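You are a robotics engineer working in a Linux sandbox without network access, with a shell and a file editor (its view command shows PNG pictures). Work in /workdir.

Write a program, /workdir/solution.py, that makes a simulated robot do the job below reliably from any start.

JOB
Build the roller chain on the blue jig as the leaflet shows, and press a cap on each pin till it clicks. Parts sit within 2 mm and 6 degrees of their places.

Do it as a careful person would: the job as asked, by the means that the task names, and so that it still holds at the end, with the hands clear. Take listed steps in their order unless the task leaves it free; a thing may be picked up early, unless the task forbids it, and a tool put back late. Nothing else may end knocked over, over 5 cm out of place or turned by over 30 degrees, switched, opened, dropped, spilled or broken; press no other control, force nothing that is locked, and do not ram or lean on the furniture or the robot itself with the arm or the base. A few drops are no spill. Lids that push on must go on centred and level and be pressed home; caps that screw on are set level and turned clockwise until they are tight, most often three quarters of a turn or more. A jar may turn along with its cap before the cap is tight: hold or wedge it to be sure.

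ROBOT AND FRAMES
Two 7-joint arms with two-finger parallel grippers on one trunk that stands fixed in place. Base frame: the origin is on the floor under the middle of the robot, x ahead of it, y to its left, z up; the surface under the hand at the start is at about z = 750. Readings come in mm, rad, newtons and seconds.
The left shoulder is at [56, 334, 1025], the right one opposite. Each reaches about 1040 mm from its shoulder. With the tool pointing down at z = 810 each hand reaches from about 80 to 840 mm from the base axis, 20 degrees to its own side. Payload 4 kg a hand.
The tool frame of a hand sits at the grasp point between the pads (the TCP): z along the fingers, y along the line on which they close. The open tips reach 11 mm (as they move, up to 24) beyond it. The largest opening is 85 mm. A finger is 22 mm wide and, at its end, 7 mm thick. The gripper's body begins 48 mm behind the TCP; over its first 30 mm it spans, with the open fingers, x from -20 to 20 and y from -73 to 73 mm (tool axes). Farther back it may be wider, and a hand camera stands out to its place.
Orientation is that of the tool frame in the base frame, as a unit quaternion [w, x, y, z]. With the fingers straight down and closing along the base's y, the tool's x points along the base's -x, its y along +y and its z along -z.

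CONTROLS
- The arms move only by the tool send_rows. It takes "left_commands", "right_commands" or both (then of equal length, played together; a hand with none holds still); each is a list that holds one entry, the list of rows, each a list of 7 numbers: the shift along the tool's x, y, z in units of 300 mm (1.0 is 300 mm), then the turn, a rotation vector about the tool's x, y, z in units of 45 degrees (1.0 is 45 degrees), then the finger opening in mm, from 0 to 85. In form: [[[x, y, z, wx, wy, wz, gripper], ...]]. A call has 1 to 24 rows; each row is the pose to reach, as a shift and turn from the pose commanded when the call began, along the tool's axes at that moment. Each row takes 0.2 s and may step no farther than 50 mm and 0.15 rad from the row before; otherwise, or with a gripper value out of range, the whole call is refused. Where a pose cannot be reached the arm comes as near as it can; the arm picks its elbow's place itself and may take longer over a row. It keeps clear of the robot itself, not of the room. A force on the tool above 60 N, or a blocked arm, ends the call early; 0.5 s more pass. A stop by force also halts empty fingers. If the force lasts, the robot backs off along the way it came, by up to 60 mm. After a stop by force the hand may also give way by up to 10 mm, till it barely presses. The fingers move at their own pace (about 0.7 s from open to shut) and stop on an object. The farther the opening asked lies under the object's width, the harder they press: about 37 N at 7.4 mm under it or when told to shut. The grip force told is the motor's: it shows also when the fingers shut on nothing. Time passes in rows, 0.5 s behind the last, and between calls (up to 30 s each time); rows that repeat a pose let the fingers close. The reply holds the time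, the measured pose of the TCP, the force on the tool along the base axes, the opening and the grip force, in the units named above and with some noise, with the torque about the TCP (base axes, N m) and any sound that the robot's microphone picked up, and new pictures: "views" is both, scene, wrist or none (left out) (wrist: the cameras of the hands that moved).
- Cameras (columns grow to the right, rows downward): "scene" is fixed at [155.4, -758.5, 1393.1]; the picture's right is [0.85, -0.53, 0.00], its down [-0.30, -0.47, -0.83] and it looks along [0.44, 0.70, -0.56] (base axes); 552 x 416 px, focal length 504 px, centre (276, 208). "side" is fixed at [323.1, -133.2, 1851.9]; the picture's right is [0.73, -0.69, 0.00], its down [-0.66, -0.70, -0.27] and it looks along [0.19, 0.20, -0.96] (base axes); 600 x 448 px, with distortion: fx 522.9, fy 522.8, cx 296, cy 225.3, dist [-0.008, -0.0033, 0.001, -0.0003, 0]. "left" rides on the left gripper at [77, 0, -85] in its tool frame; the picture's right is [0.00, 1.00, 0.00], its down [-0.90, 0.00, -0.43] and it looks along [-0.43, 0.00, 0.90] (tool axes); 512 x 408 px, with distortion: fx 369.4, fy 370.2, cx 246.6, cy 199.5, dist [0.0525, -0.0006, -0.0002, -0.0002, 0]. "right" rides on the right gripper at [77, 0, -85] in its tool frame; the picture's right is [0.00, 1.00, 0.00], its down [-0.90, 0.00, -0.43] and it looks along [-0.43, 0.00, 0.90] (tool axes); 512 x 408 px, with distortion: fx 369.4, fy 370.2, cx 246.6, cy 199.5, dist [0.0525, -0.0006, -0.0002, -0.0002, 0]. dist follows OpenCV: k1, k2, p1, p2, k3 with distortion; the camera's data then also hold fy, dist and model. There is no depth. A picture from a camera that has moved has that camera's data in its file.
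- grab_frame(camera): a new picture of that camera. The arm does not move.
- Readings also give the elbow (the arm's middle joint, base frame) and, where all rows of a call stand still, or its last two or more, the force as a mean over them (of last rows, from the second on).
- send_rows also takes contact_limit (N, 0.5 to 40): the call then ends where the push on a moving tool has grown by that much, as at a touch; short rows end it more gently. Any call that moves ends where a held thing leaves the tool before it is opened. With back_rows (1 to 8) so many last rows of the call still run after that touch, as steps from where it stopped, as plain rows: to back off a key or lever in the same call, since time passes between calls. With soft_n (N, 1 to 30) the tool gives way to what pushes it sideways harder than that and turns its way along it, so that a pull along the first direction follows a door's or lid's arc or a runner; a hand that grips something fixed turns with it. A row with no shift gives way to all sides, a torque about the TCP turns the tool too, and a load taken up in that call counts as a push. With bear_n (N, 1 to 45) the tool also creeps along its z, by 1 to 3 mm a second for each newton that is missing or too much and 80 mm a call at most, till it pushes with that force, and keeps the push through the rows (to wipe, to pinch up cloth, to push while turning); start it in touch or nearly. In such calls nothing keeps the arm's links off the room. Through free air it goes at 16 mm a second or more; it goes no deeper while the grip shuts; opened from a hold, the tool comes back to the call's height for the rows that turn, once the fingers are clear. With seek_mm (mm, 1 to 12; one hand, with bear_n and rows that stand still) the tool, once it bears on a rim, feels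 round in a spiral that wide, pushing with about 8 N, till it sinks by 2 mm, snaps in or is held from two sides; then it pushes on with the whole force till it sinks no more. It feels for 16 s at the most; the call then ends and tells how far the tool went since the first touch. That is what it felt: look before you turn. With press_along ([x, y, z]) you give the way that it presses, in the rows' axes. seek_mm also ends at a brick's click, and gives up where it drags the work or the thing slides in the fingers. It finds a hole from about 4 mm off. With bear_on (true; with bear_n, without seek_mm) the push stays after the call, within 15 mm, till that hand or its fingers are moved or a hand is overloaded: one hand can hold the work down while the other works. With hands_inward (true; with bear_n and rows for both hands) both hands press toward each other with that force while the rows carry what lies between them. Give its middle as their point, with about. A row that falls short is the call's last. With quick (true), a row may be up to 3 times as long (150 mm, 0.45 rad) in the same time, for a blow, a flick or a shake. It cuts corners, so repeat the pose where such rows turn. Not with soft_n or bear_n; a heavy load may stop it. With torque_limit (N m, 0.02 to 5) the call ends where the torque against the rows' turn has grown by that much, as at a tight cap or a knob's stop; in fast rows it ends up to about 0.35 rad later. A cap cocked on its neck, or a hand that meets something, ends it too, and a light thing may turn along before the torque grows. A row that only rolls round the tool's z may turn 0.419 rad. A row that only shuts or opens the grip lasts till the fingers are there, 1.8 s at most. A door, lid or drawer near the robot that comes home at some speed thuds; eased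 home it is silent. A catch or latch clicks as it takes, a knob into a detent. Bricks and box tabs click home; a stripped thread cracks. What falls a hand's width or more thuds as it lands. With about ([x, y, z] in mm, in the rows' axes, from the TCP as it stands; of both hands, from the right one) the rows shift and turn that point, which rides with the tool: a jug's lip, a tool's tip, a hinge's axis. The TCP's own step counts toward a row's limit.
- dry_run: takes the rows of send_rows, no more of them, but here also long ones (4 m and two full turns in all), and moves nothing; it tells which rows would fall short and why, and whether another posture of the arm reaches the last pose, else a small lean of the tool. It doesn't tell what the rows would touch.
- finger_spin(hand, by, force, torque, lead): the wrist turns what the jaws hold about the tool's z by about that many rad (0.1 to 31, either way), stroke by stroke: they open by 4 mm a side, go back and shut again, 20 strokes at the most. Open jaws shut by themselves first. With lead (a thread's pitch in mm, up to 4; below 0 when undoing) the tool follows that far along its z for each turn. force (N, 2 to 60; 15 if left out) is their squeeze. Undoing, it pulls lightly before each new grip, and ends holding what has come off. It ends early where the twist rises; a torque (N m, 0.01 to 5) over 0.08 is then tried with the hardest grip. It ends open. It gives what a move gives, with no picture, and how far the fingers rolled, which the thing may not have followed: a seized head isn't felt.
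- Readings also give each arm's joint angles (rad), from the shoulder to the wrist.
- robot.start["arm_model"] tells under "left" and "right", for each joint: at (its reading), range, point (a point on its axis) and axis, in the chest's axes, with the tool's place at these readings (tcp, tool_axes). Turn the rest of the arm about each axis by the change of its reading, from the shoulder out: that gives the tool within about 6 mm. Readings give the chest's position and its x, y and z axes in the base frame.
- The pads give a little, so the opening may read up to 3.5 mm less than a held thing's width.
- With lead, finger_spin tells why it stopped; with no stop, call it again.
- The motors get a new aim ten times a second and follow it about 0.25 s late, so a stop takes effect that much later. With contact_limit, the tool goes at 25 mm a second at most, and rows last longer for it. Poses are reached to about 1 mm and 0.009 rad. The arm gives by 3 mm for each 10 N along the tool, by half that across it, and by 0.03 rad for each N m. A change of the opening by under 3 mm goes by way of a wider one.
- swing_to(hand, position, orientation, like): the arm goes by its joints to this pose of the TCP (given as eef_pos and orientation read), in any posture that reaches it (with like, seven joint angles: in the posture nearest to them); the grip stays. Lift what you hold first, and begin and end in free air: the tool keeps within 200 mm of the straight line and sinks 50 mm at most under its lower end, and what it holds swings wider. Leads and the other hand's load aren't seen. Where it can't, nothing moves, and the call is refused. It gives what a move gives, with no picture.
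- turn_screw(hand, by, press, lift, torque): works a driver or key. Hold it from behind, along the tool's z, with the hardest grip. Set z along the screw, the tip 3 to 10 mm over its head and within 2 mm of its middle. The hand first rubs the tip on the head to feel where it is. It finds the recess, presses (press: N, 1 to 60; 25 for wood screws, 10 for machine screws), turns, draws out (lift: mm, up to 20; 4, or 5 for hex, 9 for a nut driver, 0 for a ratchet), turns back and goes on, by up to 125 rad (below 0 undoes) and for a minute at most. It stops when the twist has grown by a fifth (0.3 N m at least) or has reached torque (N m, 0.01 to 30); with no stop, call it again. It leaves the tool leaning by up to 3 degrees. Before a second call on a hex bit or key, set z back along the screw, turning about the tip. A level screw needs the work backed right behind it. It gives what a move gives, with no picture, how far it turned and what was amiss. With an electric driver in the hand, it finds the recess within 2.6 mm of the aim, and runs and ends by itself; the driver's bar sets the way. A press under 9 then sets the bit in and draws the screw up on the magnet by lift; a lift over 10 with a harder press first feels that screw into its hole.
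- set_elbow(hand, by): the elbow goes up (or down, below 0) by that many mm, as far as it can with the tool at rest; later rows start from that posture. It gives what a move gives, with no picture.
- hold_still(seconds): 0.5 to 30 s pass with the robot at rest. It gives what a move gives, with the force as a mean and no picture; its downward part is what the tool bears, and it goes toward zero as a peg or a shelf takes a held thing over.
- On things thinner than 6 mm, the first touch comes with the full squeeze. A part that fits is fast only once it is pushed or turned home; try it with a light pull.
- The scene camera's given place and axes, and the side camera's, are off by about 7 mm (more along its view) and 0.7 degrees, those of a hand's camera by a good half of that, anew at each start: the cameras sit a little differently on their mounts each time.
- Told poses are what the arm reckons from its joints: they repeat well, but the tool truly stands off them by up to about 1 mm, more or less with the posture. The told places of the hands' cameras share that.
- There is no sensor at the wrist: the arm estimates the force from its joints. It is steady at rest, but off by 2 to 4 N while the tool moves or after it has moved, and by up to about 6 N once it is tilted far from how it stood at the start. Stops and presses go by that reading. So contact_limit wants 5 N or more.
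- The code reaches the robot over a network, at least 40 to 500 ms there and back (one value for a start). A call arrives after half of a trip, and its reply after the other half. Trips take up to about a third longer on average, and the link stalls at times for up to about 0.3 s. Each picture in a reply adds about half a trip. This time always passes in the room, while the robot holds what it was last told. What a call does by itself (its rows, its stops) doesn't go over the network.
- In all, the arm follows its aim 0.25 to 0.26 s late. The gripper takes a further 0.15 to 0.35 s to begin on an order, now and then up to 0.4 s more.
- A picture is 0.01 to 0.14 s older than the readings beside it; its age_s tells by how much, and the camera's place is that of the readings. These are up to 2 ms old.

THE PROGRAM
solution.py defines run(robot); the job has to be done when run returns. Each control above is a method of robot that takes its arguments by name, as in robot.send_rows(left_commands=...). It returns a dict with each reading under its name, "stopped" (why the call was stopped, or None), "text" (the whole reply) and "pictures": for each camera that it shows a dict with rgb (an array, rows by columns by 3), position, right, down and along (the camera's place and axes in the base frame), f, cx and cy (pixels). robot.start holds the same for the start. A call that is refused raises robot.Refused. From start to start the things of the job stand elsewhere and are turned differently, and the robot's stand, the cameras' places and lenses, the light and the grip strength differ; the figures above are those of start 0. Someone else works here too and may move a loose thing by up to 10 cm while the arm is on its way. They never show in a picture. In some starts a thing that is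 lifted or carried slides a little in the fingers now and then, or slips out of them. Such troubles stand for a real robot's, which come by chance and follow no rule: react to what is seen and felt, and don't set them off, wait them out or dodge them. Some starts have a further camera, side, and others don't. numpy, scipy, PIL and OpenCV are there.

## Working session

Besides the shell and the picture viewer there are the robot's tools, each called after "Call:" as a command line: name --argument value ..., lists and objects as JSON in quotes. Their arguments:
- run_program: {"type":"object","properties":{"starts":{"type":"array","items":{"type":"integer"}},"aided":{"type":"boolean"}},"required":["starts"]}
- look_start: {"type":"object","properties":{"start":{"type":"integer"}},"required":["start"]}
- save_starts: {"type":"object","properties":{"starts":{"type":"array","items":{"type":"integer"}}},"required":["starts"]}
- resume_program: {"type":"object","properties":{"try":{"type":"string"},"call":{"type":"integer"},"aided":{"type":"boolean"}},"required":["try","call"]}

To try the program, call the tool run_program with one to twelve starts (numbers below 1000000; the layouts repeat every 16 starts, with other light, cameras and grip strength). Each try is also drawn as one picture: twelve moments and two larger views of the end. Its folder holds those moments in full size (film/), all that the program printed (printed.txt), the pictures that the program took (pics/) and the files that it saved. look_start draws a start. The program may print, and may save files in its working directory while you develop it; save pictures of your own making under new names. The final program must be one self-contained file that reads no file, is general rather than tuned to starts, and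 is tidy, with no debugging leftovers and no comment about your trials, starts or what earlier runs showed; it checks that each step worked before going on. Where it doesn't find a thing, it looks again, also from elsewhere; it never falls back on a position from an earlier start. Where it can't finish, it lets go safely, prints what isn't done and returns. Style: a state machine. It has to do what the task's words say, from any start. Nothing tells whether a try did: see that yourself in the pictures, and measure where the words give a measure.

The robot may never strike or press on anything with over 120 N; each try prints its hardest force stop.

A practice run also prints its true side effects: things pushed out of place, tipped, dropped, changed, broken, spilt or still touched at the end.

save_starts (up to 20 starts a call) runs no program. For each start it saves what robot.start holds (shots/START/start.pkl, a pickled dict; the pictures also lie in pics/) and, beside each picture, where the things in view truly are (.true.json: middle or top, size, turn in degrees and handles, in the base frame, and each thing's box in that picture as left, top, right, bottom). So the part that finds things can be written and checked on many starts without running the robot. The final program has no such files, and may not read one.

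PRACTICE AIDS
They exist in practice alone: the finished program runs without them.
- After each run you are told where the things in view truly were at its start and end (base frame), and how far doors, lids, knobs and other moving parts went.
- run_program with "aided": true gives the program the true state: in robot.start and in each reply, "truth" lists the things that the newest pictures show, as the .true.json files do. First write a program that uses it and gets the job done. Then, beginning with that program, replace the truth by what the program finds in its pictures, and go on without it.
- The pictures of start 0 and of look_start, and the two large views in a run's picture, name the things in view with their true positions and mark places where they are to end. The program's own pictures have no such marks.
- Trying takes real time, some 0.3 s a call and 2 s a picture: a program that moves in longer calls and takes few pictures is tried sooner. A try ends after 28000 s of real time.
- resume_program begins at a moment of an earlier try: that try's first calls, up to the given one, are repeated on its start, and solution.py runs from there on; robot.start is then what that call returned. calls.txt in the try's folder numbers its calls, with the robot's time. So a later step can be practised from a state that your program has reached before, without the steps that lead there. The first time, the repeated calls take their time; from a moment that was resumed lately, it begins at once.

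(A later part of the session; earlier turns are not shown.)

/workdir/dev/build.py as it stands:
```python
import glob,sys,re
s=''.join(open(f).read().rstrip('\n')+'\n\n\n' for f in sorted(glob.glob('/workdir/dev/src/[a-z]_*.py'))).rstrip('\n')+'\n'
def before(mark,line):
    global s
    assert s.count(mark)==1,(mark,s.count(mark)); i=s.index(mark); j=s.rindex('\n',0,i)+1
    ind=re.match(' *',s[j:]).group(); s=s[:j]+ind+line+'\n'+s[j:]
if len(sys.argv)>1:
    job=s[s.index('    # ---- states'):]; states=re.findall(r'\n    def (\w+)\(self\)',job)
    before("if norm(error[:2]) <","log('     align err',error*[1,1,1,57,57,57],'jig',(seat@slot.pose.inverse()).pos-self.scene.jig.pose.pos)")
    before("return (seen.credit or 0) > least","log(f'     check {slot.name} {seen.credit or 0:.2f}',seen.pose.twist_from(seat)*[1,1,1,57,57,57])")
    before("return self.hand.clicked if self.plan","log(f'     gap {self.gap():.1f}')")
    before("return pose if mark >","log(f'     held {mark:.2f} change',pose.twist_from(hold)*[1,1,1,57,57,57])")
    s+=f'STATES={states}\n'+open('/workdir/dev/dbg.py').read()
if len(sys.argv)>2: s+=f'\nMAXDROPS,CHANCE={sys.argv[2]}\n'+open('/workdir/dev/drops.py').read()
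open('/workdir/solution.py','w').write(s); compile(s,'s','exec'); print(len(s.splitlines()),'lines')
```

Call:
run_program --starts '[253,243,227,217,55,221]'

```text
start 253: the program ran to its end; ended at 1112 s after 629 calls; force stops 0; side effects: none; picture: runs/037_start253/film.png
truly, at the start (base frame, mm): chain pin middle [623.0, 394.0, 774.0], turned 70.0 degrees; outer plate middle [537.0, -279.0, 770.0], turned 10.0 degrees; chain pin middle [479.0, 222.0, 774.0], turned 120.0 degrees; outer plate middle [547.0, -333.0, 770.0], turned 10.0 degrees; chain pin middle [608.0, -58.0, 786.0], turned -91.0 degrees; outer plate middle [556.0, -386.0, 770.0], turned 10.0 degrees; chain pin middle [545.0, 377.0, 774.0], turned 154.0 degrees; outer plate middle [565.0, -439.0, 770.0], turned 10.0 degrees; roller link middle [621.0, 242.0, 765.0], turned 59.0 degrees; roller link middle [701.0, 308.0, 765.0], turned -68.0 degrees; roller link middle [684.0, -184.0, 765.0], turned 45.0 degrees; retaining cap middle [765.0, -147.0, 755.0], turned -30.0 degrees; retaining cap middle [405.0, -337.0, 755.0], turned -131.0 degrees; retaining cap middle [779.0, -267.0, 755.0], turned -112.0 degrees; retaining cap middle [647.0, -256.0, 755.0], turned 125.0 degrees; pin stand middle [550.0, 260.0, 763.0], turned -90.0 degrees
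truly, at the end (base frame, mm): chain pin middle [590.0, -115.0, 786.0], turned 39.0 degrees; outer plate middle [590.0, 10.0, 768.0], turned 90.0 degrees; chain pin middle [590.0, 35.0, 786.0], turned 119.0 degrees; outer plate middle [590.0, -90.0, 803.0], turned 90.0 degrees; chain pin middle [590.0, -15.0, 786.0], turned -91.0 degrees; outer plate middle [590.0, -90.0, 768.0], turned 90.0 degrees; chain pin middle [590.0, -65.0, 786.0], turned 154.0 degrees; outer plate middle [590.0, 10.0, 803.0], turned 90.0 degrees; roller link middle [590.0, 60.0, 786.0], turned -90.0 degrees; roller link middle [590.0, -140.0, 786.0], turned -90.0 degrees; roller link middle [590.0, -40.0, 786.0], turned 90.0 degrees; retaining cap middle [590.0, -115.0, 811.0], turned -30.0 degrees; retaining cap middle [590.0, -15.0, 811.0], turned -2.0 degrees; retaining cap middle [590.0, 35.0, 811.0], turned 170.0 degrees; retaining cap middle [590.0, -65.0, 811.0], turned 131.0 degrees; plate rest middle [551.0, -359.0, 759.0], turned -80.0 degrees
The chain is built and all four caps have clicked.

start 243: the program ran to its end; ended at 566 s after 354 calls; force stops 0; side effects: none; picture: runs/037_start243/film.png
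truly, at the start (base frame, mm): chain pin middle [623.0, 157.0, 774.0], turned -70.0 degrees; outer plate middle [629.0, -294.0, 770.0], turned 33.0 degrees; chain pin middle [493.0, 342.0, 774.0], turned 176.0 degrees; outer plate middle [658.0, -340.0, 770.0], turned 33.0 degrees; chain pin middle [652.0, -1.0, 774.0], turned -53.0 degrees; outer plate middle [687.0, -385.0, 770.0], turned 33.0 degrees; chain pin middle [540.0, 80.0, 774.0], turned 70.0 degrees; outer plate middle [716.0, -431.0, 770.0], turned 33.0 degrees; roller link middle [425.0, -23.0, 765.0], turned -67.0 degrees; roller link middle [666.0, -186.0, 765.0], turned 127.0 degrees; roller link middle [487.0, -120.0, 765.0], turned 75.0 degrees; retaining cap middle [751.0, 1.0, 755.0], turned 67.0 degrees; retaining cap middle [534.0, -481.0, 755.0], turned -117.0 degrees; retaining cap middle [563.0, -287.0, 755.0], turned 14.0 degrees; retaining cap middle [428.0, -310.0, 755.0], turned -108.0 degrees; plate rest middle [673.0, -362.0, 759.0], turned -57.0 degrees
truly, at the end (base frame, mm): chain pin middle [590.0, -115.0, 786.0], turned -86.0 degrees; outer plate middle [590.0, -40.0, 768.0], turned 90.0 degrees; chain pin middle [590.0, -165.0, 786.0], turned 131.0 degrees; outer plate middle [590.0, -40.0, 803.0], turned 90.0 degrees; chain pin middle [590.0, -15.0, 786.0], turned -52.0 degrees; outer plate middle [590.0, -140.0, 803.0], turned 90.0 degrees; chain pin middle [590.0, -65.0, 786.0], turned 71.0 degrees; outer plate middle [590.0, -140.0, 768.0], turned 90.0 degrees; roller link middle [590.0, -190.0, 786.0], turned -90.0 degrees; roller link middle [590.0, -90.0, 786.0], turned -90.0 degrees; roller link middle [590.0, 10.0, 786.0], turned 90.0 degrees; retaining cap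 middle [590.0, -15.0, 811.0], turned 69.0 degrees; retaining cap middle [590.0, -65.0, 811.0], turned -118.0 degrees; retaining cap middle [590.0, -165.0, 811.0], turned 14.0 degrees; retaining cap middle [590.0, -115.0, 811.0], turned -109.0 degrees; vee block middle [350.0, -750.0, 771.0], turned 0.0 degrees
The chain is built and all four caps have clicked.

start 227: the program ran to its end; ended at 708 s after 401 calls; force stops 0; side effects: none; picture: runs/037_start227/film.png
truly, at the start (base frame, mm): chain pin middle [623.0, 157.0, 774.0], turned -70.0 degrees; outer plate middle [629.0, -294.0, 770.0], turned 33.0 degrees; chain pin middle [493.0, 342.0, 774.0], turned 176.0 degrees; outer plate middle [658.0, -339.0, 770.0], turned 33.0 degrees; chain pin middle [652.0, -1.0, 774.0], turned -53.0 degrees; outer plate middle [687.0, -385.0, 770.0], turned 33.0 degrees; chain pin middle [540.0, 80.0, 774.0], turned 70.0 degrees; outer plate middle [716.0, -430.0, 770.0], turned 33.0 degrees; roller link middle [425.0, -23.0, 765.0], turned -67.0 degrees; roller link middle [666.0, -185.0, 765.0], turned 127.0 degrees; roller link middle [487.0, -120.0, 765.0], turned 76.0 degrees; retaining cap middle [751.0, 1.0, 755.0], turned 67.0 degrees; retaining cap middle [534.0, -481.0, 755.0], turned -117.0 degrees; retaining cap middle [563.0, -286.0, 755.0], turned 14.0 degrees; retaining cap middle [428.0, -310.0, 755.0], turned -108.0 degrees; pin stand middle [550.0, 210.0, 763.0], turned -90.0 degrees
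truly, at the end (base frame, mm): chain pin middle [590.0, -115.0, 786.0], turned -85.0 degrees; outer plate middle [590.0, -40.0, 768.0], turned 90.0 degrees; chain pin middle [590.0, -165.0, 786.0], turned 132.0 degrees; outer plate middle [590.0, -139.0, 768.0], turned 90.0 degrees; chain pin middle [590.0, -15.0, 786.0], turned -54.0 degrees; outer plate middle [590.0, -40.0, 803.0], turned 90.0 degrees; chain pin middle [590.0, -65.0, 786.0], turned 72.0 degrees; outer plate middle [591.0, -140.0, 803.0], turned 90.0 degrees; roller link middle [591.0, -190.0, 786.0], turned -90.0 degrees; roller link middle [590.0, -90.0, 786.0], turned -90.0 degrees; roller link middle [590.0, 10.0, 786.0], turned 91.0 degrees; retaining cap middle [590.0, -15.0, 811.0], turned 69.0 degrees; retaining cap middle [590.0, -65.0, 811.0], turned -118.0 degrees; retaining cap middle [590.0, -165.0, 811.0], turned 32.0 degrees; retaining cap middle [590.0, -115.0, 811.0], turned -108.0 degrees; vee block middle [350.0, -750.0, 771.0], turned 0.0 degrees
The chain is built and all four caps have clicked.

start 217: the program ran to its end; ended at 563 s after 358 calls; force stops 0; side effects: none; picture: runs/037_start217/film.png
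truly, at the start (base frame, mm): chain pin middle [748.0, 76.0, 774.0], turned 86.0 degrees; outer plate middle [567.0, -370.0, 770.0], turned -5.0 degrees; chain pin middle [452.0, 129.0, 774.0], turned 170.0 degrees; outer plate middle [562.0, -423.0, 770.0], turned -5.0 degrees; chain pin middle [534.0, 44.0, 774.0], turned 157.0 degrees; outer plate middle [558.0, -477.0, 770.0], turned -5.0 degrees; chain pin middle [712.0, -78.0, 774.0], turned 16.0 degrees; outer plate middle [554.0, -531.0, 770.0], turned -5.0 degrees; roller link middle [471.0, -180.0, 765.0], turned -17.0 degrees; roller link middle [679.0, 34.0, 765.0], turned -56.0 degrees; roller link middle [769.0, 180.0, 765.0], turned 116.0 degrees; retaining cap middle [382.0, -38.0, 755.0], turned -127.0 degrees; retaining cap middle [380.0, -407.0, 755.0], turned 119.0 degrees; retaining cap middle [656.0, -375.0, 755.0], turned -60.0 degrees; retaining cap middle [630.0, -463.0, 755.0], turned 126.0 degrees; pin stand middle [550.0, 160.0, 763.0], turned -90.0 degrees
truly, at the end (base frame, mm): chain pin middle [590.0, -115.0, 786.0], turned 86.0 degrees; outer plate middle [590.0, -89.0, 768.0], turned 90.0 degrees; chain pin middle [590.0, -215.0, 786.0], turned 170.0 degrees; outer plate middle [590.0, -189.0, 768.0], turned 90.0 degrees; chain pin middle [590.0, -65.0, 786.0], turned 156.0 degrees; outer plate middle [591.0, -90.0, 803.0], turned 90.0 degrees; chain pin middle [590.0, -165.0, 786.0], turned 16.0 degrees; outer plate middle [590.0, -190.0, 803.0], turned 90.0 degrees; roller link middle [590.0, -40.0, 786.0], turned 90.0 degrees; roller link middle [591.0, -140.0, 786.0], turned -90.0 degrees; roller link middle [590.0, -240.0, 786.0], turned 90.0 degrees; retaining cap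 middle [590.0, -65.0, 811.0], turned -126.0 degrees; retaining cap middle [590.0, -115.0, 811.0], turned 118.0 degrees; retaining cap middle [590.0, -215.0, 811.0], turned -62.0 degrees; retaining cap middle [590.0, -165.0, 811.0], turned 126.0 degrees; plate rest middle [560.0, -450.0, 759.0], turned -95.0 degrees
The chain is built and all four caps have clicked.

start 55: the program ran to its end; ended at 616 s after 357 calls; force stops 0; side effects: none; picture: runs/037_start55/film.png
truly, at the start (base frame, mm): chain pin middle [547.0, 236.0, 774.0], turned -116.0 degrees; outer plate middle [538.0, -218.0, 770.0], turned 21.0 degrees; chain pin middle [707.0, 146.0, 774.0], turned -72.0 degrees; outer plate middle [557.0, -269.0, 770.0], turned 21.0 degrees; chain pin middle [586.0, 76.0, 774.0], turned -39.0 degrees; outer plate middle [576.0, -319.0, 770.0], turned 21.0 degrees; chain pin middle [509.0, 90.0, 774.0], turned -157.0 degrees; outer plate middle [595.0, -370.0, 770.0], turned 21.0 degrees; roller link middle [763.0, 414.0, 765.0], turned -8.0 degrees; roller link middle [684.0, 349.0, 765.0], turned 100.0 degrees; roller link middle [736.0, 247.0, 765.0], turned 123.0 degrees; retaining cap middle [738.0, -93.0, 755.0], turned -131.0 degrees; retaining cap middle [537.0, 29.0, 755.0], turned -74.0 degrees; retaining cap middle [582.0, -92.0, 755.0], turned 138.0 degrees; retaining cap middle [740.0, -6.0, 755.0], turned -75.0 degrees; plate rest middle [566.0, -294.0, 759.0], turned -69.0 degrees
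truly, at the end (base frame, mm): chain pin middle [640.0, -65.0, 786.0], turned -135.0 degrees; outer plate middle [640.0, -90.0, 768.0], turned 90.0 degrees; chain pin middle [640.0, -15.0, 786.0], turned -72.0 degrees; outer plate middle [640.0, 10.0, 768.0], turned 90.0 degrees; chain pin middle [640.0, 35.0, 786.0], turned -39.0 degrees; outer plate middle [640.0, -90.0, 803.0], turned 90.0 degrees; chain pin middle [640.0, -115.0, 786.0], turned -157.0 degrees; outer plate middle [640.0, 10.0, 803.0], turned 90.0 degrees; roller link middle [640.0, -140.0, 786.0], turned -90.0 degrees; roller link middle [640.0, -40.0, 786.0], turned 90.0 degrees; roller link middle [640.0, 60.0, 786.0], turned 90.0 degrees; retaining cap middle [640.0, -65.0, 811.0], turned -133.0 degrees; retaining cap middle [640.0, 35.0, 811.0], turned -74.0 degrees; retaining cap middle [640.0, -115.0, 811.0], turned 138.0 degrees; retaining cap middle [640.0, -15.0, 811.0], turned -76.0 degrees; vee block middle [400.0, -700.0, 771.0], turned 0.0 degrees
The chain is built and all four caps have clicked.

start 221: the program ran to its end; ended at 561 s after 354 calls; force stops 0; side effects: none; picture: runs/037_start221/film.png
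truly, at the start (base frame, mm): chain pin middle [623.0, 394.0, 774.0], turned 70.0 degrees; outer plate middle [537.0, -280.0, 770.0], turned 10.0 degrees; chain pin middle [479.0, 222.0, 774.0], turned 120.0 degrees; outer plate middle [547.0, -333.0, 770.0], turned 10.0 degrees; chain pin middle [608.0, -59.0, 786.0], turned -91.0 degrees; outer plate middle [556.0, -386.0, 770.0], turned 10.0 degrees; chain pin middle [545.0, 377.0, 774.0], turned 154.0 degrees; outer plate middle [565.0, -439.0, 770.0], turned 10.0 degrees; roller link middle [622.0, 241.0, 765.0], turned 59.0 degrees; roller link middle [701.0, 308.0, 765.0], turned -68.0 degrees; roller link middle [684.0, -184.0, 765.0], turned 45.0 degrees; retaining cap middle [765.0, -148.0, 755.0], turned -30.0 degrees; retaining cap middle [405.0, -337.0, 755.0], turned -131.0 degrees; retaining cap middle [778.0, -267.0, 755.0], turned -112.0 degrees; retaining cap middle [647.0, -257.0, 755.0], turned 125.0 degrees; pin stand middle [550.0, 260.0, 763.0], turned -90.0 degrees
truly, at the end (base frame, mm): chain pin middle [590.0, -115.0, 786.0], turned 40.0 degrees; outer plate middle [590.0, 10.0, 768.0], turned 90.0 degrees; chain pin middle [590.0, 35.0, 786.0], turned 120.0 degrees; outer plate middle [590.0, -90.0, 768.0], turned 90.0 degrees; chain pin middle [590.0, -15.0, 786.0], turned -91.0 degrees; outer plate middle [590.0, 10.0, 803.0], turned 90.0 degrees; chain pin middle [590.0, -65.0, 786.0], turned 154.0 degrees; outer plate middle [590.0, -90.0, 803.0], turned 90.0 degrees; roller link middle [590.0, 60.0, 786.0], turned -90.0 degrees; roller link middle [590.0, -140.0, 786.0], turned -90.0 degrees; roller link middle [590.0, -40.0, 786.0], turned 90.0 degrees; retaining cap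 middle [590.0, -115.0, 811.0], turned -30.0 degrees; retaining cap middle [590.0, 35.0, 811.0], turned -131.0 degrees; retaining cap middle [590.0, -15.0, 811.0], turned -109.0 degrees; retaining cap middle [590.0, -65.0, 811.0], turned 120.0 degrees; plate rest middle [551.0, -359.0, 759.0], turned -80.0 degrees
The chain is built and all four caps have clicked.
```

```bash
cd /workdir/dev; export OMP_NUM_THREADS=1 OPENBLAS_NUM_THREADS=1; python3 ev.py 037_start253 2>&1 | tail -40; ls /workdir/runs | tail -12
```

```text
168 LOOK link[622,242,765]t0c0.66 l c0.6 173u G19.6 LOSE 183u +link[624,241,765]t0c0.69
220 LOOK plate[547,-332,770]t0c0.56 r c0.4 225u G19.9 LOSE 234u 236u +plate[619,-82,774]t40c0.67
236 LOOK plate[619,-82,774]t40c0.67 r c20.7 DRAG 240u DRAG[45,-78] 249u +plate[635,-108,757]t34c0.73
267 LOOK plate[635,-108,757]t34c0.73 r c19.5 DRAG 271u
271 LOOK plate[633,-108,752]t0c0.38 r c31.5 DRAG 275u -plate[633,-108,752]t0c0.41 +plate[634,-109,758]t34c0.68
275 LOOK plate[634,-109,758]t34c0.68 r c20.1 DRAG 279u
279 LOOK plate[638,-110,764]t0c0.34 r c17.4 DRAG 283u -plate[636,-109,760]t28c0.36 +plate[635,-110,760]t33c0.52
283 LOOK plate[635,-110,760]t33c0.52 r c19.5 DRAG 287u -plate[638,-109,764]t0c0.36 +plate[636,-109,762]t14c0.46
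287 LOOK plate[636,-109,762]t14c0.46 r c5.9 289u
289 LOOK plate[634,-108,760]t33c0.72 r c20.2 DRAG 293u DRAG[23,-87] 301u +plate[636,-120,755]t5c0.80
301 LOOK plate[636,-120,755]t5c0.80 l c17.3 DRAG 306u DRAG[30,52] 315u +plate[667,-73,752]t0c0.87
352 LOOK cap[646,-258,755]t0c0.74 r c0.0 356u G19.2 POP PUSH ok
378 LOOK cap[778,-268,755]t0c0.84 r c2.2 382u G18.4 LOSE 391u +cap[680,-89,755]t180c0.66
391 LOOK cap[405,-337,755]t0c0.72 r c0.0 395u G18.8 PUT_ASIDE SET_DOWN
403 LOOK cap[460,0,752]t0c0.80 r c1.0 412u -cap[460,1,755]t0c0.15 +cap[461,8,759]t101c0.52
412 LOOK cap[680,-89,755]t180c0.66 l c30.9 417u
417 LOOK cap[680,-90,755]t180c0.74 r c30.7 422u
422 LOOK cap[681,-89,755]t180c0.70 l c30.7 427u
427 LOOK cap[680,-91,755]t180c0.73 r c31.1 432u
432 LOOK cap[681,-89,755]t180c0.68 l c30.9 437u
437 LOOK cap[461,9,759]t94c0.54 l c36.9 442u -cap[461,9,759]t94c0.54 +cap[460,9,759]t97c0.71
442 LOOK cap[680,-90,755]t180c0.73 r c30.8 447u
447 LOOK cap[681,-89,755]t180c0.68 l c30.7 452u
452 LOOK cap[680,-91,755]t180c0.74 r c30.8 457u
457 LOOK cap[461,10,759]t94c0.56 l c45.2 462u -cap[461,10,759]t94c0.56 +cap[460,9,760]t83c0.69
462 LOOK cap[460,9,760]t83c0.69 l c30.6 465u G18.4 SET_DOWN
471 LOOK cap[457,-120,753]t0c0.69 l c0.3 480u G18.0 SET_DOWN
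486 LOOK cap[460,5,760]t90c0.68 l c34.5 496u G18.0 SET_DOWN
503 LOOK cap[461,-121,758]t0c0.68 r c0.0 512u G18.4 seek PUSH ok
537 LOOK cap[681,-89,755]t180c0.69 l c30.3 543u G18.8 SET_DOWN
549 LOOK cap[460,1,761]t90c0.75 l c42.4 559u G18.0 SET_DOWN
566 LOOK cap[459,-120,757]t0c0.75 l c0.0 576u G18.4 ok PUSH ok PUSH ok PUSH ok PUSH ok FINISH END 197.506919254 258 MB
032_start55
032_start57
036_start217
036_start249
036_start55
036_start57
037_start217
037_start221
037_start227
037_start243
037_start253
037_start55
```

```bash
cd /workdir; wc -l runs/037_start253/log.txt; cat runs/037_start253/printed.txt | tail -40; grep -v '^call' runs/037_start253/log.txt | cut -c1-200 | head -100
```

```text
1081 runs/037_start253/log.txt
The chain is built and all four caps have clicked.
SURVEY 
  1 t4 send r [ 399.6 -470.3 1040.1] [-120.   -0.    0.] op85.2 F[ 0 -1  1] q[-0.58, 0.17, -0.22, 1.7, 0.03, 1.28, 1.4]   
  2 t6 send l [ 399.5  389.8 1049.6] [15.  0. -0.] op85.2 F[-1  0 -1] q[-0.82, 0.15, -0.74, 1.73, 0.1, 1.3, 2.94]   
  3 pic
  4 t8 send l [ 401.3  130.2 1050. ] [0. 0. 0.] op85.2 F[-1  1  0] q[-0.13, 0.34, -0.91, 1.57, 0.27, 1.36, 2.33]   
  5 pic
  6 t10 send l [ 621.1  128.9 1019.8] [-0. 10. -0.] op85.2 F[-1 -1  2] q[0.02, 0.7, -0.75, 1.11, 0.56, 1.36, 2.45]   
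  7 pic
  8 t13 send l [ 619.1  388.9 1019.7] [15. 10. -0.] op85.2 F[-2 -1  0] q[-0.49, 0.6, -0.73, 1.27, 0.47, 1.25, 2.66]   
  9 pic
  10 t16 send l [ 559.3  471.1 1020.3] [75.  0. -0.] op85.2 F[-2  0  1] q[-0.56, 0.57, -0.51, 1.23, 0.27, 1.4, 1.9]   
  11 pic
  12 t18 send l [ 400.1  468.7 1040. ] [120.  -0.  -0.] op85.2 F[-1  0  0] q[-0.7, 0.18, -0.37, 1.7, 0.06, 1.28, 1.36]   
  13 t22 send r [ 399.9 -389.9 1049.7] [-15.  -0.  -0.] op85.2 F[-1  0  1] q[-0.59, 0.13, -0.47, 1.72, 0.06, 1.31, 2.99]   
  14 pic
  15 t25 send r [ 400.4 -131.  1050.1] [-0.  0.  0.] op85.2 F[ 1 -2  0] q[-0.02, 0.28, -0.72, 1.59, 0.19, 1.34, 2.41]   
  16 pic
  17 t27 send r [ 620.4 -129.5 1018.1] [ 0. 10. -0.] op85.2 F[0 0 1] q[0.08, 0.66, -0.6, 1.12, 0.46, 1.31, 2.51]   
  18 pic
  19 t30 send r [ 620.3 -387.3 1021.4] [-15.  10.  -0.] op85.2 F[ 0 -1 -1] q[-0.4, 0.57, -0.56, 1.26, 0.37, 1.23, 2.72]   
  20 pic
  21 t33 send r [ 559.4 -470.3 1019.5] [-75.  -0.  -0.] op85.2 F[ 0 -2  0] q[-0.46, 0.55, -0.32, 1.23, 0.17, 1.39, 1.97]   
  22 pic
CALIBRATE 
  23 t40 send r [582.8   4.7 957. ] [-75.  -0.   0.] op85.2 F[-1 -2  1] q[0.44, 0.85, -0.34, 0.88, 0.25, 1.44, 1.14]   
  24 pic
  25 t43 send r [578.4 -74.7 878.7] [-150.    0.    0.] op85.2 F[-1 -1  0] q[0.44, 0.78, -0.04, 1.24, 0.04, 1.12, 0.04]   
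  26 pic
  27 t47 send r [587.  -43.1 915.6] [120.  -0.  -0.] op85.2 F[-1 -1  0] q[0.65, 0.8, 0.33, 1.09, -0.25, 1.28, -1.39]   
  28 pic
  29 t50 send r [ 565.5 -100.   841.2] [180.   0.   0.] op85.2 F[-1  0  0] q[0.46, 0.77, 0.06, 1.39, -0.05, 0.98, -0.39]   
  30 pic
  31 t53 send r [ 399.4 -469.  1039.9] [-120.    0.    0.] op85.2 F[ 1 -2  0] q[-0.42, 0.16, -0.03, 1.71, 0.0, 1.28, 1.43]   
  32 t57 send l [584.3 -44.4 953.9] [ 90. -12.  -0.] op85.2 F[ 0  0 -1] q[0.3, 0.86, -0.57, 0.96, 0.27, 1.27, 0.84]   
  33 pic
  34 t60 send l [578.4  -6.1 877.6] [150.   0.   0.] op85.2 F[-1  0  0] q[0.47, 0.89, -0.24, 1.03, 0.19, 1.24, -0.16]   
  35 pic
  36 t64 send l [587.1 -37.8 916.4] [-120.    0.    0.] op85.2 F[-1 -1  1] q[0.65, 0.91, 0.12, 0.84, -0.1, 1.39, -1.6]   
  37 pic
  38 t67 send l [564.7  21.2 840.1] [-180.    0.   -0.] op85.2 F[0 0 0] q[0.48, 0.87, -0.15, 1.21, 0.13, 1.08, -0.64]   
  39 pic
     update 14.1s +link[702. 308. 765.]t0c0.70 +link[623. 242. 765.]t0c0.70 +link[ 684. -184.  765.]t0c0.60 +cap[ 765. -148.  755.]t0c0.74 +cap[ 647. -256.  755.]t0c0.73 +cap[ 404. -337.  755.]t0c0.73
CHOOSE 
LOOK pin[608. -58. 786.]t0c0.61 r pick [608.5 -58.5 804.7] [-150.   -0.   -0.] put [590.6 -14.8 804.5] [-150.   -0.    0.] pin 3 cost 0.0
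  40 t88 send l [ 398.2  469.8 1038.8] [120.  -0.  -0.] op85.2 F[-1  0 -1] q[-0.89, 0.2, -0.59, 1.7, 0.11, 1.27, 1.32]   
  41 t92 send r [572.3   0.9 906.3] [-150.    0.   -0.] op85.2 F[ 0 -1  0] q[0.52, 0.83, -0.1, 1.04, 0.07, 1.27, -0.09]   
  42 pic
  43 t93 send r [608.2 -57.6 879.7] [-150.    0.    0.] op85.2 F[-1 -1  0] q[0.41, 0.86, -0.1, 1.07, 0.08, 1.21, 0.02]   
  44 pic
     update 2.3s
GRASP pin[608. -58. 786.]t0c0.70 r pick [608.2 -57.6 804.7] [-150.    0.   -0.] put [590.6 -14.8 804.5] [-150.    0.   -0.] pin 3 cost 0.0
  45 t98 send r [608.3 -57.5 879.5] [-150.   -0.    0.] op28.1 F[ 0 -2  0] q[0.42, 0.86, -0.1, 1.07, 0.08, 1.21, 0.01]   
  46 t99 send r [608.1 -58.3 838.7] [-150.    0.    0.] op28.1 F[ 0 -1  1] q[0.41, 0.91, -0.1, 1.11, 0.08, 1.13, 0.01]   
  47 t101 send r [608.2 -57.6 805.1] [-150.    0.   -0.] op28.1 F[ 0 -1  0] q[0.41, 0.95, -0.1, 1.15, 0.08, 1.05, 0.01] cont7  
  48 t102 send r [608.2 -57.6 805.3] [-150.   -0.   -0.] op12.0 F[-1  0  1] q[0.41, 0.95, -0.1, 1.15, 0.08, 1.05, 0.01]   
CARRY 
  49 t104 send r [590.9 -14.7 846.1] [-150.   -0.    0.] op12.0 F[ 0 -2  0] q[0.5, 0.91, -0.09, 1.09, 0.09, 1.15, -0.06]   
ALIGN 
  50 pic
     held 0.58 change [-0.9  0.4 -0.  -0.  -0.4  0. ]
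     align err [  0.2   0.2 -16.3   0.7   0.1   0. ] jig [-0.  -0.7 -0. ]
  51 t105 send r [591.7 -13.8 830.8] [-150.   -0.   -0.] op12.0 F[0 0 0] q[0.48, 0.92, -0.1, 1.11, 0.08, 1.1, -0.05]   
  52 pic
     held 0.57 change [ 0.  -0.  -0.  -0.  -0.1  0. ]
     align err [-0.6 -0.3 -1.  -0.  -0.1 -0. ] jig [-0.   0.1 -0.1]
INSERT 
  53 t106 send r [590.6 -15.4 827. ] [-150.   -0.   -1.] op12.0 F[-1 -1  0] q[0.48, 0.93, -0.1, 1.12, 0.08, 1.1, -0.05]   
  54 t108 send r [590.7 -14.6 805.3] [-150.   -0.   -1.] op12.0 F[-1 -2  0] q[0.48, 0.96, -0.1, 1.13, 0.08, 1.05, -0.05] cont7 CONTACT 
     gap 0.5
     gap 0.5
     gap 0.5
  55 t110 send r [591.5 -13.7 805.1] [-150.   -0.   -1.] op24.0 F[ 0 -1  1] q[0.49, 0.96, -0.1, 1.13, 0.08, 1.06, -0.05]   
  56 t111 send r [590.5 -13.6 851. ] [-150.   -0.   -1.] op24.0 F[0 0 0] q[0.49, 0.9, -0.1, 1.09, 0.08, 1.15, -0.05]   
CHECK 
  57 t113 send r [590.6 -13.6 850.5] [-150.   -0.   -1.] op85.2 F[-1  0  1] q[0.49, 0.9, -0.1, 1.09, 0.08, 1.15, -0.05]   
  58 pic
     check pin 3 0.65 [-0.4  0.1  0.  -0.  -0.1 -0. ]
## pin 3 is in place
CHOOSE 
LOOK pin[478. 222. 774.]t0c0.72 l pick [478.4 222.  792.6] [165.  -0.   0.] put [590.8  35.2 804.5] [165.   0.   0.] pin 4 cost 0.0
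  59 t116 send r [ 397.7 -469.7 1039.2] [-120.   -0.    0.] op85.2 F[1 0 1] q[-0.48, 0.15, -0.09, 1.72, 0.01, 1.27, 1.43]   
  60 t119 send l [460.6 154.3 892. ] [165.  -0.   0.] op85.2 F[0 0 0] q[0.22, 0.5, -0.27, 1.77, 0.16, 0.9, -0.3]   
  61 pic
  62 t121 send l [478.2 223.  867.8] [165.  -0.   0.] op85.2 F[-1  0  0] q[0.07, 0.52, -0.25, 1.82, 0.17, 0.82, -0.14]   
  63 pic
     update 1.5s
GRASP pin[480. 222. 774.]t0c0.65 l pick [480.1 222.4 792.5] [165.   0.  -0.] put [590.9  35.2 804.5] [165.   0.  -0.] pin 4 cost 0.0
  64 t124 send l [478.4 222.5 867.9] [165.  -0.   0.] op28.3 F[0 0 0] q[0.07, 0.52, -0.25, 1.82, 0.17, 0.82, -0.14]   
  65 t125 send l [480.  222.  828.1] [165.  -0.  -0.] op28.3 F[-1 -1  1] q[0.1, 0.6, -0.22, 1.85, 0.2, 0.72, -0.17]   
  66 t128 send l [479.7 222.7 792.2] [165.   0.   0.] op28.3 F[0 1 0] q[0.11, 0.66, -0.2, 1.88, 0.21, 0.62, -0.18] cont7  
  67 t129 send l [480.5 222.  792.5] [165.   0.   0.] op12.0 F[0 0 0] q[0.11, 0.67, -0.2, 1.87, 0.21, 0.63, -0.18]   
CARRY 
  68 t132 send l [591.   35.6 845.9] [165.  -0.  -0.] op12.0 F[-1  1  0] q[0.42, 0.89, -0.19, 1.14, 0.17, 1.13, -0.35]   
ALIGN 
  69 pic
     held 0.59 change [-1.4  0.  -0.  -0.3 -0.3 -0. ]
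     align err [  0.8  -0.9 -16.8  -0.3  -0.   -0. ] jig [ 0.2 -0.3 -0.1]
  70 t133 send l [591.7  34.9 829.1] [165.  -0.  -0.] op12.0 F[0 2 0] q[0.42, 0.92, -0.19, 1.15, 0.17, 1.09, -0.35]   
  71 pic
     held 0.58 change [ 0.   0.  -0.  -0.1 -0.1 -0. ]
```

```bash
cd /workdir/dev; export OMP_NUM_THREADS=1 OPENBLAS_NUM_THREADS=1; python3 build.py; python3 lint.py; cp ../solution.py good_038.py; rm -rf src_v8; cp -r src src_v8; wc -l ../solution.py; grep -n -i -E "open\(|pickle|log\b|print\(|debug|start [0-9]" ../solution.py | head -20; sed -n 1,40p ../solution.py
```

```text
1828 lines
unused global run
1828 ../solution.py
375:        red, green, blue = cv2.split(np.log(cv2.GaussianBlur(self.tone(), (0, 0), 1.0) + 0.03))
919:    def in_the_open(self, spots):
935:                seeds[seeds] = self.in_the_open(view.locate(np.argwhere(seeds)[:, ::-1], TABLE + 30))
945:        return [thing for thing in found if thing.credit and self.in_the_open(thing.pose.pos + ring).all()]
1070:    def open(self, width):
1330:                    if self.scene.in_the_open(bodies[last]).all():
1461:        hand.open(OPEN)
1538:        self.hand.open(min(self.plan.width + 12, OPEN))
1549:        print(f"{slot.name} is {'pressed home' if slot in self.pushed else 'in place'}")
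1567:        print("The jig was not found.")
1582:            print("The jig does not show well enough to both cameras.")
1619:        print(f"No {shape.name} was found that the hands can take.")
1654:        hand.open(0)
1668:        hand.open(self.plan.opening)
1675:            hand.open(0)
1682:                hand.open(max(self.plan.opening, min(hand.opening + 8, OPEN)))
1758:        hand.open(OPEN)
1777:        hand.open(0)
1800:        print(f"A {part.shape.name} slipped out of the fingers.")
1820:                    hand.open(min(hand.opening + 12, OPEN))
"""Builds the roller chain on the blue jig: pins, outer plates, roller links, outer plates, caps.

Lengths are in mm, angles in rad, and poses in the robot's base frame unless a name says otherwise.
"""
from collections import namedtuple
from contextlib import suppress
from copy import copy
from functools import cached_property, lru_cache
from itertools import combinations, product
from operator import itemgetter

import cv2
import numpy as np
from scipy.linalg import block_diag
from scipy.optimize import least_squares
from scipy.spatial import ConvexHull
from scipy.spatial.transform import Rotation

# ---------------------------------------------------------------- geometry

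X, Y, Z = np.eye(3)
DEG = np.pi / 180
FINGERS_DOWN = np.diag([-1.0, 1.0, -1.0])


def norm(vector):
    return float(np.sqrt(np.dot(vector, vector)))


def unit(vectors):
    return vectors / (np.linalg.norm(vectors, axis=-1, keepdims=True) + 1e-12)


def cross(a, b):
    return np.array([a[1] * b[2] - a[2] * b[1], a[2] * b[0] - a[0] * b[2], a[0] * b[1] - a[1] * b[0]])


def wrap(angle):
    return (angle + np.pi) % (2 * np.pi) - np.pi
```

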